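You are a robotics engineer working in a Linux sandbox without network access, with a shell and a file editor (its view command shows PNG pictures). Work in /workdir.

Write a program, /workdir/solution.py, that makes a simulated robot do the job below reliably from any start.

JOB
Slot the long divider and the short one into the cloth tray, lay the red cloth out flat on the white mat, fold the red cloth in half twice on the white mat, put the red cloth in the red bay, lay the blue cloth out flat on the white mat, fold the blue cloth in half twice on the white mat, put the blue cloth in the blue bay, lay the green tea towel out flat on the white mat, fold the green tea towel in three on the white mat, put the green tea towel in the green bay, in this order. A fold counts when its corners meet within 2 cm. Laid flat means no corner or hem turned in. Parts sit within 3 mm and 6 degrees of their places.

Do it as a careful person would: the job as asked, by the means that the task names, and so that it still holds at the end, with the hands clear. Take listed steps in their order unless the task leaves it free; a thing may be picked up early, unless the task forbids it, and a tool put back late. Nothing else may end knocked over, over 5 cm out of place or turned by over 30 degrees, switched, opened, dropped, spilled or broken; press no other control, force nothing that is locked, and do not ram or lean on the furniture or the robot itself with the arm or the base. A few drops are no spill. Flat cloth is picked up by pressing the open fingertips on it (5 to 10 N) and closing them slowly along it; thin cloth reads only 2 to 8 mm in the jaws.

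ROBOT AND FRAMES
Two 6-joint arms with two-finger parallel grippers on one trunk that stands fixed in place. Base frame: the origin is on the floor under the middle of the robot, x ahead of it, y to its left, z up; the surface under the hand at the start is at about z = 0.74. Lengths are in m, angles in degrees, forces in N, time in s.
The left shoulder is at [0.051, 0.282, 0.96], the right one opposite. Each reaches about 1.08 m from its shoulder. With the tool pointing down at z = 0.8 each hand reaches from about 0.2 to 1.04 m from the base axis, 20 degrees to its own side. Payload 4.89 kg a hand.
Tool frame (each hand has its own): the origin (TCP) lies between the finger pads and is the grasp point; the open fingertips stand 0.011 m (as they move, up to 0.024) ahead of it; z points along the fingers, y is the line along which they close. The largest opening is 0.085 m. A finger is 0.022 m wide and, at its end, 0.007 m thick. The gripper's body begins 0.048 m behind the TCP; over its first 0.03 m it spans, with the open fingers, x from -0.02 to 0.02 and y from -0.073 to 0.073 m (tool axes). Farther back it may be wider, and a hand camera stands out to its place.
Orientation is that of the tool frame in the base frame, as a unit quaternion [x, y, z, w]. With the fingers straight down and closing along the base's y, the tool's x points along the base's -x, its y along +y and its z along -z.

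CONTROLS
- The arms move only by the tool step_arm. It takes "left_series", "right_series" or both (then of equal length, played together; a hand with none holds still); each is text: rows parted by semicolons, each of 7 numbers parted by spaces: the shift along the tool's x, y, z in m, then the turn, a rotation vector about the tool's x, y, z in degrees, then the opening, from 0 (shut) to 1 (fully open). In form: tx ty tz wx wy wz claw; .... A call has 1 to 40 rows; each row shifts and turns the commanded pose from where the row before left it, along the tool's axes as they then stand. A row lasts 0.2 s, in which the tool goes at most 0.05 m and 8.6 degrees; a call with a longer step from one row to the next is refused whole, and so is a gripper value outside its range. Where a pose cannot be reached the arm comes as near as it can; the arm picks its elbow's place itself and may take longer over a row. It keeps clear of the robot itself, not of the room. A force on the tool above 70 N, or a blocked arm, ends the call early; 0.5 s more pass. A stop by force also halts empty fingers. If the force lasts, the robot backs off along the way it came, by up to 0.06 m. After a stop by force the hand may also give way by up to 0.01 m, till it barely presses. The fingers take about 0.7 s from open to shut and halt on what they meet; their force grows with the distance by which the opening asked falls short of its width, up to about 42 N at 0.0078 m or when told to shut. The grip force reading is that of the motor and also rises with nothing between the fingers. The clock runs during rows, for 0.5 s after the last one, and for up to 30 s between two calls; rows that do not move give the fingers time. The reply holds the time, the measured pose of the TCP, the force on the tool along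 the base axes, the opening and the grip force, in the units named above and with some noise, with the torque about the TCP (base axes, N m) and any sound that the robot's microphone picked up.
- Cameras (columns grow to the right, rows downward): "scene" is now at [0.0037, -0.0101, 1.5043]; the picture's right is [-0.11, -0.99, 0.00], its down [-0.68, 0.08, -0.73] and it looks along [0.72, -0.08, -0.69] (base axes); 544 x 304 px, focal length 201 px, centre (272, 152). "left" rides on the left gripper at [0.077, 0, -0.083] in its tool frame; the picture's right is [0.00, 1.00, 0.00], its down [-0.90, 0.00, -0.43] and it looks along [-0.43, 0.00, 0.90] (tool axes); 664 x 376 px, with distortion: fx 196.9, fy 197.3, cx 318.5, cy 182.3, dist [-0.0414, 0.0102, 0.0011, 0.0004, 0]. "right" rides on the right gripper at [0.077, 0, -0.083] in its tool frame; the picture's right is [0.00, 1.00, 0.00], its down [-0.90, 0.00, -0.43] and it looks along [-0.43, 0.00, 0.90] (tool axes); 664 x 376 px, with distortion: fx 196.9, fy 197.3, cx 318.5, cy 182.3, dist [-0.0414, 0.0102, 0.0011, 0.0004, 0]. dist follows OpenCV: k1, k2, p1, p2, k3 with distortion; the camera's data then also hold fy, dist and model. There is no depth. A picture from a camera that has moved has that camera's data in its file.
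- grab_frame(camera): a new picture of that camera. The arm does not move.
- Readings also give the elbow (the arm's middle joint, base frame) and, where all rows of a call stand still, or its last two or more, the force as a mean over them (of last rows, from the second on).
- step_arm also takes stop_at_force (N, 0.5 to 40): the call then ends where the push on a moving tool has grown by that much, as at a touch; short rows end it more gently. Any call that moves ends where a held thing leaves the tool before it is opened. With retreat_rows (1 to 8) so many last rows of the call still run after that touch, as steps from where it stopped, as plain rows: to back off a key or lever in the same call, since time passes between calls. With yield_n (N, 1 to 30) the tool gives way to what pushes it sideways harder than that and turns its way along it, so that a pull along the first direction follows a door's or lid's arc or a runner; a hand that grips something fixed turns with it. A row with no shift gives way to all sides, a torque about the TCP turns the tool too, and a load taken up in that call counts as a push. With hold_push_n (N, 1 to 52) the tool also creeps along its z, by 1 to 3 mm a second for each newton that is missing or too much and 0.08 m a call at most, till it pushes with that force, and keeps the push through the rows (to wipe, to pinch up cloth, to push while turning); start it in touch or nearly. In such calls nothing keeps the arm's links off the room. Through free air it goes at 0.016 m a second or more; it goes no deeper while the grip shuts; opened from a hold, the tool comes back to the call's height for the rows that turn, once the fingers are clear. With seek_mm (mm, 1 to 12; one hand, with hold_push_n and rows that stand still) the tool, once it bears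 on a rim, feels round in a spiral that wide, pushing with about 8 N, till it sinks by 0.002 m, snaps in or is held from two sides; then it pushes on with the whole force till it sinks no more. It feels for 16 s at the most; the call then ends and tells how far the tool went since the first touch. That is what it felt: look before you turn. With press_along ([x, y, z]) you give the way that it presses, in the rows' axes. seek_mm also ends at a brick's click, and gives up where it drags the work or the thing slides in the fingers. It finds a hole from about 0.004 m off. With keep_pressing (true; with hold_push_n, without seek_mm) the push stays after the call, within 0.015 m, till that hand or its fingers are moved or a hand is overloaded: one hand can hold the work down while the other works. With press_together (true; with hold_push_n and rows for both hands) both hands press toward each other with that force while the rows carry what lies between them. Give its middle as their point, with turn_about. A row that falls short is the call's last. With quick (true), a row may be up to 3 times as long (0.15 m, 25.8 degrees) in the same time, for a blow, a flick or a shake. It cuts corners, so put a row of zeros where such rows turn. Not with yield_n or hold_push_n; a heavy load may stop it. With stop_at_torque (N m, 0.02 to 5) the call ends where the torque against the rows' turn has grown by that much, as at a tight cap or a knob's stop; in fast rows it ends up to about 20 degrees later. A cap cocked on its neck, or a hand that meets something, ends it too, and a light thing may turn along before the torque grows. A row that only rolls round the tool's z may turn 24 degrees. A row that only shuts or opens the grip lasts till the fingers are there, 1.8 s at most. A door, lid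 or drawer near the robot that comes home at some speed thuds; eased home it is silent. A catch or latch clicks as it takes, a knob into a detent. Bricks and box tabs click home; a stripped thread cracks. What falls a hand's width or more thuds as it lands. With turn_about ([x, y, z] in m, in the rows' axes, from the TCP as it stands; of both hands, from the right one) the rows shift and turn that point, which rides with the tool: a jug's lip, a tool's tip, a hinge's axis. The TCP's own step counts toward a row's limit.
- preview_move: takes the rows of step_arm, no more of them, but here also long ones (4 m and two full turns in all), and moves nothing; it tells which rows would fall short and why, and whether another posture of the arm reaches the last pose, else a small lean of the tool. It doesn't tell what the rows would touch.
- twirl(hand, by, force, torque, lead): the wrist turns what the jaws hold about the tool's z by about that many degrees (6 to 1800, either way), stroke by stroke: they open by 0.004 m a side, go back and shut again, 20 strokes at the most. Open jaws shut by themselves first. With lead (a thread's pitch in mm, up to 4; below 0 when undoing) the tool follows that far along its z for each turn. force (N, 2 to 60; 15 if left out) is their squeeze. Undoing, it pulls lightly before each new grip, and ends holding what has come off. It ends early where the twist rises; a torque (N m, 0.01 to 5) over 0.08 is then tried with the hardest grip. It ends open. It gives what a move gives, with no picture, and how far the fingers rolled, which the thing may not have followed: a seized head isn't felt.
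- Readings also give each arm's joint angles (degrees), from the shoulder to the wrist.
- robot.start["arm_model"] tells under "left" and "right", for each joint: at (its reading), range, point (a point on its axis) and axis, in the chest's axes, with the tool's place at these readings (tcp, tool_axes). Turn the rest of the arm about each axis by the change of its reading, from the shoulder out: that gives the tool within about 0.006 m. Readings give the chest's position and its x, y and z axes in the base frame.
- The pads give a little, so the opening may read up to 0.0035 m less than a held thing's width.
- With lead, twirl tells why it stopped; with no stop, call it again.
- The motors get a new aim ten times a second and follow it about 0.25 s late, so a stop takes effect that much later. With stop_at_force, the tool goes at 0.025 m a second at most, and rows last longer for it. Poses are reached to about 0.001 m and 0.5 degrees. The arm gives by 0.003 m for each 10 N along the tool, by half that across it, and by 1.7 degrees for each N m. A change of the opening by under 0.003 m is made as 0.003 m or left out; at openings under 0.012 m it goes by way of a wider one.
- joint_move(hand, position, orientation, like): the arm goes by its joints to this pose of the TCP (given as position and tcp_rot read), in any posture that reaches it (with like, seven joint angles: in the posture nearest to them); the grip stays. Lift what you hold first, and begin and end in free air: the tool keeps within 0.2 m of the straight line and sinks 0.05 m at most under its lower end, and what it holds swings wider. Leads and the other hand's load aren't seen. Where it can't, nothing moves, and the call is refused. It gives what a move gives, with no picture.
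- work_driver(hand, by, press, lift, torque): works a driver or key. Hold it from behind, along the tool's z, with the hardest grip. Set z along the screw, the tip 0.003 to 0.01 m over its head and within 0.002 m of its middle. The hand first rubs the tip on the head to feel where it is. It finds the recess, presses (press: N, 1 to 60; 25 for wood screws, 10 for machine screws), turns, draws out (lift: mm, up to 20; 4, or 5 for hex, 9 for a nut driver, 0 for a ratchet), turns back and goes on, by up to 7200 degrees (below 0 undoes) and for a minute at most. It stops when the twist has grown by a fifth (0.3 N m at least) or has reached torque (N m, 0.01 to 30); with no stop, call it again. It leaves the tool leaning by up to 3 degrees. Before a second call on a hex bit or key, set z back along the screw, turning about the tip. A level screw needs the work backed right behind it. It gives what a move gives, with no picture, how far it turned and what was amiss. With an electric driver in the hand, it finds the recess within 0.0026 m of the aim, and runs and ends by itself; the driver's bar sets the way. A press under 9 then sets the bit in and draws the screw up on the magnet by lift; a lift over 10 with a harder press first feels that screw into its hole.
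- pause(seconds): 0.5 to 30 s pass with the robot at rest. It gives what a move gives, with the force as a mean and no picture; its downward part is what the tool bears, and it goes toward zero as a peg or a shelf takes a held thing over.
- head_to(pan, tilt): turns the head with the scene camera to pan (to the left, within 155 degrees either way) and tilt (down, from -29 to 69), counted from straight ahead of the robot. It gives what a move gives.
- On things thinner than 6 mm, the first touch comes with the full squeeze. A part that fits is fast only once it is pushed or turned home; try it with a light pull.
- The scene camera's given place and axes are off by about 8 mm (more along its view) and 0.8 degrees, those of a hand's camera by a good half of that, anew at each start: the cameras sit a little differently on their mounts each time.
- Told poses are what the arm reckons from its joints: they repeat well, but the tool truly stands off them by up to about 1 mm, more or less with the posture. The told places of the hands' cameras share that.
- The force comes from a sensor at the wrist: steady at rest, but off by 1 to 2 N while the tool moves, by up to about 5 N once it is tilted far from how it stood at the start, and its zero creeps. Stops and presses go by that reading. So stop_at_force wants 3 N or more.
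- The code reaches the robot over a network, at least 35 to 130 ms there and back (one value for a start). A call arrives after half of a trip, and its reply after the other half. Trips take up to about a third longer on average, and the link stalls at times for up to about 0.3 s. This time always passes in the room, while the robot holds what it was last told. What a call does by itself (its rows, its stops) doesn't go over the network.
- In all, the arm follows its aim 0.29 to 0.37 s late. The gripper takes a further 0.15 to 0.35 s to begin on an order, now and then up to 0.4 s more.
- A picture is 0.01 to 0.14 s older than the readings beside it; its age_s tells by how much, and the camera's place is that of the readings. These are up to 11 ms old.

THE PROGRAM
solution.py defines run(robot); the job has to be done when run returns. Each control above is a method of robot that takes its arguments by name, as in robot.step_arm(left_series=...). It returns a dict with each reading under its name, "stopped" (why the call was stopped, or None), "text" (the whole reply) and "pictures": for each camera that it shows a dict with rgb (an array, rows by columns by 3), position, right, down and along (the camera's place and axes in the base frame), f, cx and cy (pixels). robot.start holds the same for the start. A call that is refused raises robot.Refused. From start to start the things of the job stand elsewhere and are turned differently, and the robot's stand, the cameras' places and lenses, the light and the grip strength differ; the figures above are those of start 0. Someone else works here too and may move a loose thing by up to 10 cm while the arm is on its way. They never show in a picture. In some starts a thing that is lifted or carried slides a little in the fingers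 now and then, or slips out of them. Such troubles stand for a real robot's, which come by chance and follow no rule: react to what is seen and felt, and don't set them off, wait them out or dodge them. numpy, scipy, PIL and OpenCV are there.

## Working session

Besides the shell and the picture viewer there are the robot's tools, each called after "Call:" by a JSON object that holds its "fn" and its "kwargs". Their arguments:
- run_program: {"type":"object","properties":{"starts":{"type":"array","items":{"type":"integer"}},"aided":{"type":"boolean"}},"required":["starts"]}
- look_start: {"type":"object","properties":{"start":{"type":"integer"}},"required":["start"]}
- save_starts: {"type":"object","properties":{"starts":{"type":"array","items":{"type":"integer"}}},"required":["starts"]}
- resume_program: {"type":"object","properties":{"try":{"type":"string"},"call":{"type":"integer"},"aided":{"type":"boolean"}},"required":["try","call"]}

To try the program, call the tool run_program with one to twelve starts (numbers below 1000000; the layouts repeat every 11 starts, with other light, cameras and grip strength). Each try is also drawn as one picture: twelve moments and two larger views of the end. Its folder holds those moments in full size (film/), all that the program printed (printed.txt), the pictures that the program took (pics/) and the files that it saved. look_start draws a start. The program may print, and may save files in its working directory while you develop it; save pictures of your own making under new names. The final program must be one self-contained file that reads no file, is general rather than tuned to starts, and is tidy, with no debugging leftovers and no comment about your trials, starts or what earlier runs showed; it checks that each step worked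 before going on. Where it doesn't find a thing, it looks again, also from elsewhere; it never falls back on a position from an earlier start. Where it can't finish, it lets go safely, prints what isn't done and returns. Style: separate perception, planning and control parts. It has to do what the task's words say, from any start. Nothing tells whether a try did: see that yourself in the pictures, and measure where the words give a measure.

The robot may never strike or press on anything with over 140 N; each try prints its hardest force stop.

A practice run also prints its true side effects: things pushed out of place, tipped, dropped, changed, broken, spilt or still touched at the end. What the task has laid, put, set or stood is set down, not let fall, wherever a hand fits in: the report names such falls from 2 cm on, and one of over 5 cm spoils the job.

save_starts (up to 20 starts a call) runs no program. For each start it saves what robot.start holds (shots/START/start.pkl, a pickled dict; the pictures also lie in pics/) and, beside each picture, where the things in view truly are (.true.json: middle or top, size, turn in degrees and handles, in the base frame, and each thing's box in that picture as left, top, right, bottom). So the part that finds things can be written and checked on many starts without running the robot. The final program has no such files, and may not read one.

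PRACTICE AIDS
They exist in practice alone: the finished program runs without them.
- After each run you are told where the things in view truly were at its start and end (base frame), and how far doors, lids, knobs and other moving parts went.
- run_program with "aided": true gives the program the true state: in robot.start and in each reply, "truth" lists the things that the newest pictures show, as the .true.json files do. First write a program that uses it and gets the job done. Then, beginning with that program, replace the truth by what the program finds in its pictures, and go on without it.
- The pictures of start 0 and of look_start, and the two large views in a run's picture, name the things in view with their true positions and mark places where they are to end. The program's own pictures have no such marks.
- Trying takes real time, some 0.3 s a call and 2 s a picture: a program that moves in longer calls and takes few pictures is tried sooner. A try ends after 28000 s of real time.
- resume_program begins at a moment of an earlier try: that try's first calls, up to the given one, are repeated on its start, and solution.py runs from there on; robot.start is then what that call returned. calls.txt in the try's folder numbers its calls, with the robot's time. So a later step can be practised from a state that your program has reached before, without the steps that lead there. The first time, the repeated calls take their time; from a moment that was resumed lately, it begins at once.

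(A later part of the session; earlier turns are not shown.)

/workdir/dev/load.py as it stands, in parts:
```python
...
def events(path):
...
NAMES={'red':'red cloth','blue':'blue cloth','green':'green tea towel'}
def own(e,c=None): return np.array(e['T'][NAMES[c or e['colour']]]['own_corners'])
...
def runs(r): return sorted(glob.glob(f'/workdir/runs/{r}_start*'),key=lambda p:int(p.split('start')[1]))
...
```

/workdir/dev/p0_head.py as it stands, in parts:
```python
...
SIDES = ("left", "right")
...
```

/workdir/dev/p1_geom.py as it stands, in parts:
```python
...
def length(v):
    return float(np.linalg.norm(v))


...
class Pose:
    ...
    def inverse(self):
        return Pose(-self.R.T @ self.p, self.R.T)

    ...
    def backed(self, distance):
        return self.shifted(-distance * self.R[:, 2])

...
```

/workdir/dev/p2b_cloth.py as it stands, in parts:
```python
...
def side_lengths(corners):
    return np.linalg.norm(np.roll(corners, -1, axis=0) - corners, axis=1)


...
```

View /workdir/v/a.png

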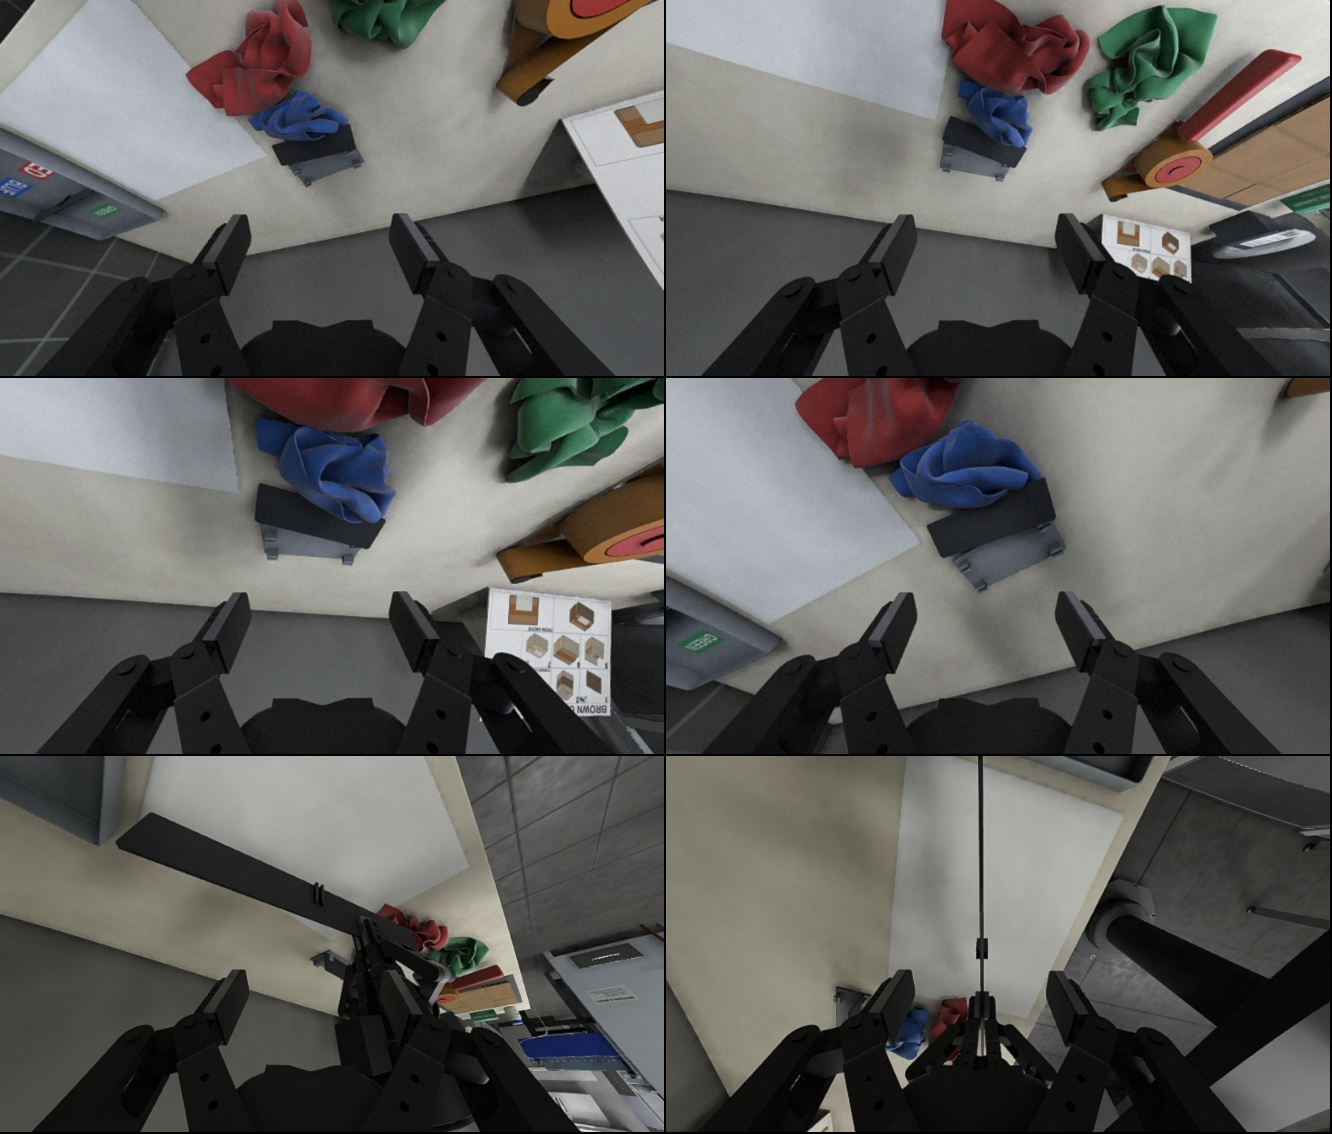

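```bash
cd /workdir; sed -n 100,110p dev/p1_geom.py; python3 - <<'E'
exec(open('/workdir/dev/load.py').read())
for f in sorted(glob.glob('runs/040_start*/g00[3-9]*_right.png')+glob.glob('runs/040_start*/g01[0-3]*_right.png')):
    d=pickle.load(open(f[:-4]+'.pkl','rb')); s=d['state']
    P={h:Pose(np.array(s[h+'_position']),Rotation.from_quat(s[h+'_tcp_rot']).as_matrix()) for h in SIDES}
    if s['left_opening']<0.006 and length(P['left'].p-P['right'].p)<0.16 and abs(P['right'].R[:,1]@P['left'].R[:,1])>0.99:
        r=P['left'].inverse()@P['right'].backed(-0.07)
        print(f[5:30],'right tcp in left',r.p,'z',r.R[:,2],'x',r.R[:,0])
im=cv2.imread('runs/040_start120/g0053_right.png'); cv2.imwrite('v/a.png',cv2.resize((255*(im[130:376,250:520]/255)**0.5).astype(np.uint8),None,fx=3,fy=3,interpolation=cv2.INTER_CUBIC))
E
```

```text
class ArmModel:
    """Closed-form posture of a six-joint arm with three parallel middle axes, elbow up."""

    HAND_BALLS = np.array([[0, 0, -0.25, 0.048], [0, 0, -0.20, 0.045], [0, 0, -0.15, 0.045], [0, 0, -0.10, 0.042],
                           [0.075, 0, -0.10, 0.03], [0, 0.035, -0.055, 0.025], [0, -0.035, -0.055, 0.025],
                           [0, 0, -0.01, 0.02]])

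    def __init__(self, model, chest):
        points, axes = np.array(model["point"]) + chest, np.array(model["axis"])
        across = unit(axes[1])
040_start110/g0066_right. right tcp in left [0.074 0.    0.059] z [-0.671  0.002  0.742] x [0.742 0.001 0.671]
040_start113/g0055_right. right tcp in left [0.109 0.    0.089] z [-0.668  0.001  0.744] x [ 0.744 -0.003  0.668]
040_start113/g0113_right. right tcp in left [ 0.06  -0.     0.049] z [-0.664  0.001  0.748] x [ 0.748 -0.002  0.664]
040_start114/g0055_right. right tcp in left [0.085 0.    0.036] z [-0.615  0.003  0.789] x [ 0.789 -0.001  0.615]
040_start114/g0130_right. right tcp in left [-0.066 -0.001  0.034] z [0.501 0.005 0.866] x [-0.866 -0.006  0.501]
040_start115/g0113_right. right tcp in left [0.06  0.    0.053] z [-0.674  0.004  0.739] x [ 0.739 -0.002  0.674]
040_start117/g0055_right. right tcp in left [ 0.114 -0.001  0.014] z [-0.526 -0.005  0.85 ] x [0.85  0.003 0.526]
040_start117/g0132_right. right tcp in left [ 0.061 -0.     0.052] z [-0.67  -0.002  0.742] x [0.742 0.001 0.67 ]
040_start118/g0055_right. right tcp in left [0.086 0.    0.044] z [-0.591 -0.001  0.807] x [0.807 0.002 0.591]
040_start120/g0055_right. right tcp in left [-0.087 -0.     0.014] z [0.163 0.006 0.987] x [-0.987 -0.004  0.163]
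040_start120/g0065_right. right tcp in left [-0.087 -0.     0.013] z [ 0.168 -0.001  0.986] x [-0.986 -0.004  0.168]
040_start120/g0075_right. right tcp in left [-0.087 -0.002  0.013] z [ 0.171 -0.004  0.985] x [-0.985 -0.004  0.171]
040_start120/g0085_right. right tcp in left [-0.087 -0.001  0.014] z [0.166 0.003 0.986] x [-0.986 -0.007  0.166]
040_start120/g0095_right. right tcp in left [-0.087 -0.001  0.013] z [0.164 0.006 0.987] x [-0.987 -0.001  0.164]
040_start120/g0105_right. right tcp in left [-0.087 -0.001  0.014] z [ 0.166 -0.003  0.986] x [-0.986 -0.004  0.166]
040_start121/g0066_right. right tcp in left [0.076 0.    0.062] z [-0.667 -0.003  0.745] x [0.745 0.    0.667]
040_start121/g0127_right. right tcp in left [ 0.06  -0.     0.055] z [-0.673  0.001  0.74 ] x [0.74  0.004 0.673]
040_start123/g0055_right. right tcp in left [0.109 0.    0.09 ] z [-0.667 -0.001  0.745] x [0.745 0.001 0.667]
040_start123/g0114_right. right tcp in left [ 0.061 -0.     0.05 ] z [-0.665  0.002  0.747] x [ 0.747 -0.004  0.665]
040_start130/g0055_right. right tcp in left [0.11  0.    0.088] z [-0.66   0.001  0.752] x [0.752 0.008 0.66 ]
040_start130/g0129_right. right tcp in left [ 0.061 -0.001  0.05 ] z [-0.672 -0.004  0.74 ] x [0.74  0.004 0.672]
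```

View /workdir/v/a.png

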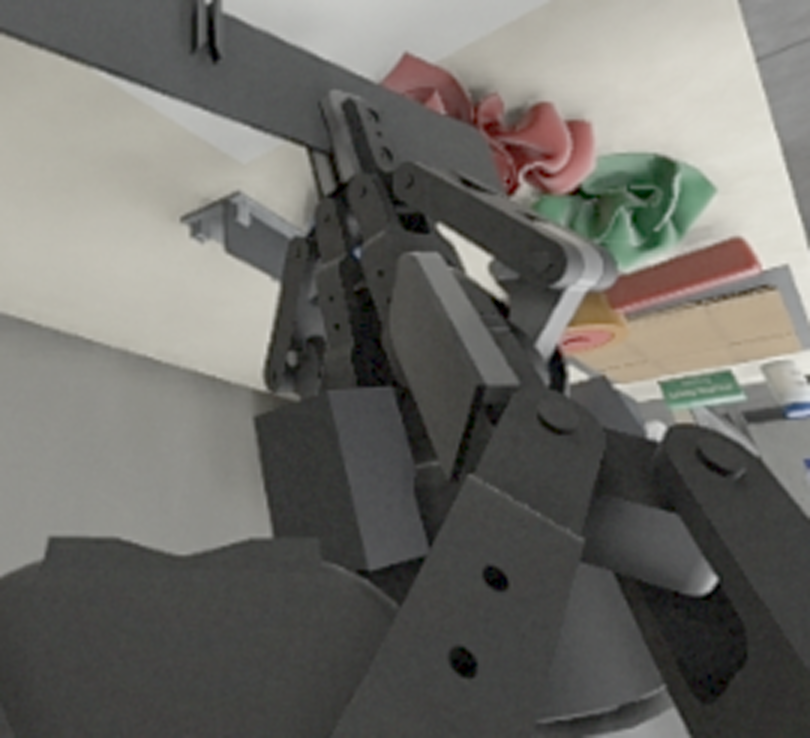

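```bash
cd /workdir; python3 - <<'E'
exec(open('/workdir/dev/load.py').read())
for d in runs('040'):
    for e in events(d):
        if e['ev']=='flat':
            c=own(e); t=e['T'][NAMES[e['colour']]]
            print(d[-3:],e['colour'][0],t['lies_open'],np.round(side_lengths(c[:,:2])*1000).astype(int),'diag',np.round(np.linalg.norm(c[:2,:2]-c[2:,:2],axis=1)*1000).astype(int),'z',np.round((c[:,2]-.742)*1000).astype(int),round((t['top_z']-.742)*1000), end=' || ')
    print()
print(t)
E
cat /tmp/t13.py
```

```text
112 r 0.99 [242 240 242 245] diag [348 337] z [ 4 10 10  5] 10 || 112 b 0.96 [237 243 229 229] diag [347 316] z [ 8  1  1 12] 12 || 112 g 0.97 [232 343 238 332] diag [422 400] z [9 1 7 3] 11 || 
113 r 0.94 [228 243 233 236] diag [328 337] z [12  1  8  3] 14 || 113 b 0.99 [240 239 242 246] diag [348 336] z [1 2 1 7] 10 || 113 g 0.98 [237 337 219 328] diag [415 391] z [ 1 13 12 15] 15 || 
114 r 0.96 [222 235 242 240] diag [329 335] z [12  1  1 11] 13 || 114 b 0.96 [241 244 230 224] diag [340 324] z [ 3  1  2 20] 20 || 114 g 0.95 [235 326 233 326] diag [418 383] z [1 1 6 1] 19 || 
115 r 0.98 [243 244 245 241] diag [345 343] z [8 1 1 1] 11 || 115 b 0.99 [242 243 237 235] diag [346 331] z [ 5  7  1 16] 16 || 
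117 r 0.94 [233 241 230 243] diag [342 327] z [2 7 6 1] 14 || 117 b 0.97 [234 235 241 246] diag [337 339] z [13  1  9  1] 13 || 117 g 0.95 [235 341 232 327] diag [415 400] z [ 1  9  1 19] 19 || 
118 r 0.98 [223 232 247 243] diag [340 328] z [ 2 17  8  1] 17 || 118 b 0.93 [235 234 230 240] diag [335 330] z [5 2 7 2] 12 || 118 g 0.98 [236 334 230 324] diag [419 387] z [4 1 6 1] 10 || 
119 r 1.0 [239 244 242 243] diag [344 340] z [2 1 7 1] 8 || 119 r 0.95 [229 226 237 245] diag [336 326] z [ 2  5 12 11] 16 || 119 b 0.98 [232 244 230 234] diag [333 332] z [11  1 13  7] 13 || 119 g 0.94 [238 325 222 336] diag [409 396] z [ 1  1 13  1] 18 || 119 g 0.99 [239 342 242 341] diag [423 412] z [ 1 10  1 11] 11 || 

121 r 0.95 [243 239 241 237] diag [348 331] z [ 1  1  7 19] 19 || 121 b 0.96 [235 242 239 240] diag [346 330] z [ 6  7 11  3] 11 || 121 g 0.94 [233 327 237 341] diag [414 402] z [ 1 18  7 13] 18 || 
123 r 0.96 [238 240 237 235] diag [336 336] z [11 10 13  7] 13 || 123 b 0.99 [229 219 246 240] diag [345 315] z [ 3 10  1  8] 14 || 123 g 0.96 [225 324 238 340] diag [415 394] z [10  1 14  1] 14 || 123 g 0.97 [219 338 243 341] diag [420 401] z [ 1 11  1  9] 13 || 
130 r 0.96 [241 235 240 238] diag [338 337] z [ 3  1 14  8] 14 || 130 b 0.94 [231 245 237 238] diag [335 337] z [6 1 1 1] 11 || 130 b 0.98 [237 246 240 244] diag [343 342] z [9 1 1 3] 10 || 130 g 0.95 [233 333 238 332] diag [415 400] z [ 5  1 14  2] 14 || 130 g 0.95 [233 324 235 333] diag [406 400] z [ 5  1 16  3] 16 || 
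{'name': 'green tea towel', 'centre': [0.74, -0.375, 0.745], 'corners': [[0.859, -0.202, 0.747], [0.626, -0.211, 0.743], [0.626, -0.535, 0.758], [0.861, -0.535, 0.745]], 'top_z': 0.758, 'own_corners': [[0.859, -0.202, 0.747], [0.626, -0.211, 0.743], [0.626, -0.535, 0.758], [0.861, -0.535, 0.745]], 'lies_open': 0.95}
exec(open('/workdir/dev/load.py').read())
import time
def pb(R): return f"{np.degrees(np.arctan2(-R[2,2],R[0,2])):.0f}/{np.degrees(np.arcsin(R[1,2])):.0f}"
def desc(m):
    if not m: return 'NONE'
    return ' '.join(f"{s[0]}:{pb(m.scoop[-1][s].R)}→{pb(m.course[-1][s].R)}" for s in m.scoop[0])
def pres(P,q,facing,layers,jut=JUT):
    q=facing_first(q,heading(facing)); s=P.presenting(q,layers,jut)
    if not s: print('   NO SLIDE'); return None
    return near_side_first((q-q.mean(0))@turn(UP,s.spin)[:2,:2].T+s.poses[-1].p[:2])
def tw(q,a): return (q-q.mean(0))@turn(UP,a)[:2,:2].T+q.mean(0)
for my in (-0.03,-0.08,-0.18,-0.28,-0.38):
    P=planner_for(my); E=EdgePlanner(P.reach,P.bench); C=CLOTHS[0]; c=P.place_for(C); t=time.time(); print('my',my)
    print('  towel',[(m:=P.pleating(rect(P.place_for(CLOTHS[2])+d,.245,.345,a))) and round(m.cost,1) for d,a in (([0,0],0),([.015,-.015],0),([.01,-.01],4),([.01,-.01],-4))])
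    print('  sq turns',[pres(P,rect(c,.245,.245),f,1) is not None for f in (0,90,-90)])
    q=pres(P,rect(c,.245,.245),180,1); print('  f1',[desc(E.folding_over(tw(q,a))) for a in (0,4,-4)]); t0=time.time()
    print('  over',[desc(E.turning_over(tw(q,a),c,.245)) for a in (0,4,-4)],round((time.time()-t0)/3,1))
    g=P.place_for(CLOTHS[2]); qt=pres(P,rect(g,.245,.345),180,1); print('  over towel',[desc(E.turning_over(tw(qt,a),g,.245)) for a in (0,3,-3)])
    q=pres(P,rect(q.mean(0)+[.06,0],.1225,.245),-90,2); print('  f2',[desc(E.folding_over(tw(q,a))) for a in (0,5,-5)])
    T=Pose(np.array([0.77,my-0.37,0.744]),np.eye(3))
    for a in (0,8,-8):
        q4=pres(P,rect(q.mean(0)+[.06,0],.1225,.1225,a),0,4,0.03)
    print('  ',[desc(E.into_bay(q4,0.025,T@Pose(at_height(BAYS[col],0),np.eye(3)),{0:0.008,-90:0.008})) for col in ('red','blue')],
     desc(E.into_bay(pres(P,rect([0.74,my+0.115],.245,.115),180,3,0.03),0,T@Pose(at_height(BAYS['green'],0),np.eye(3)),{90:0.065,-90:0.022})),round(time.time()-t,1),'s')
```

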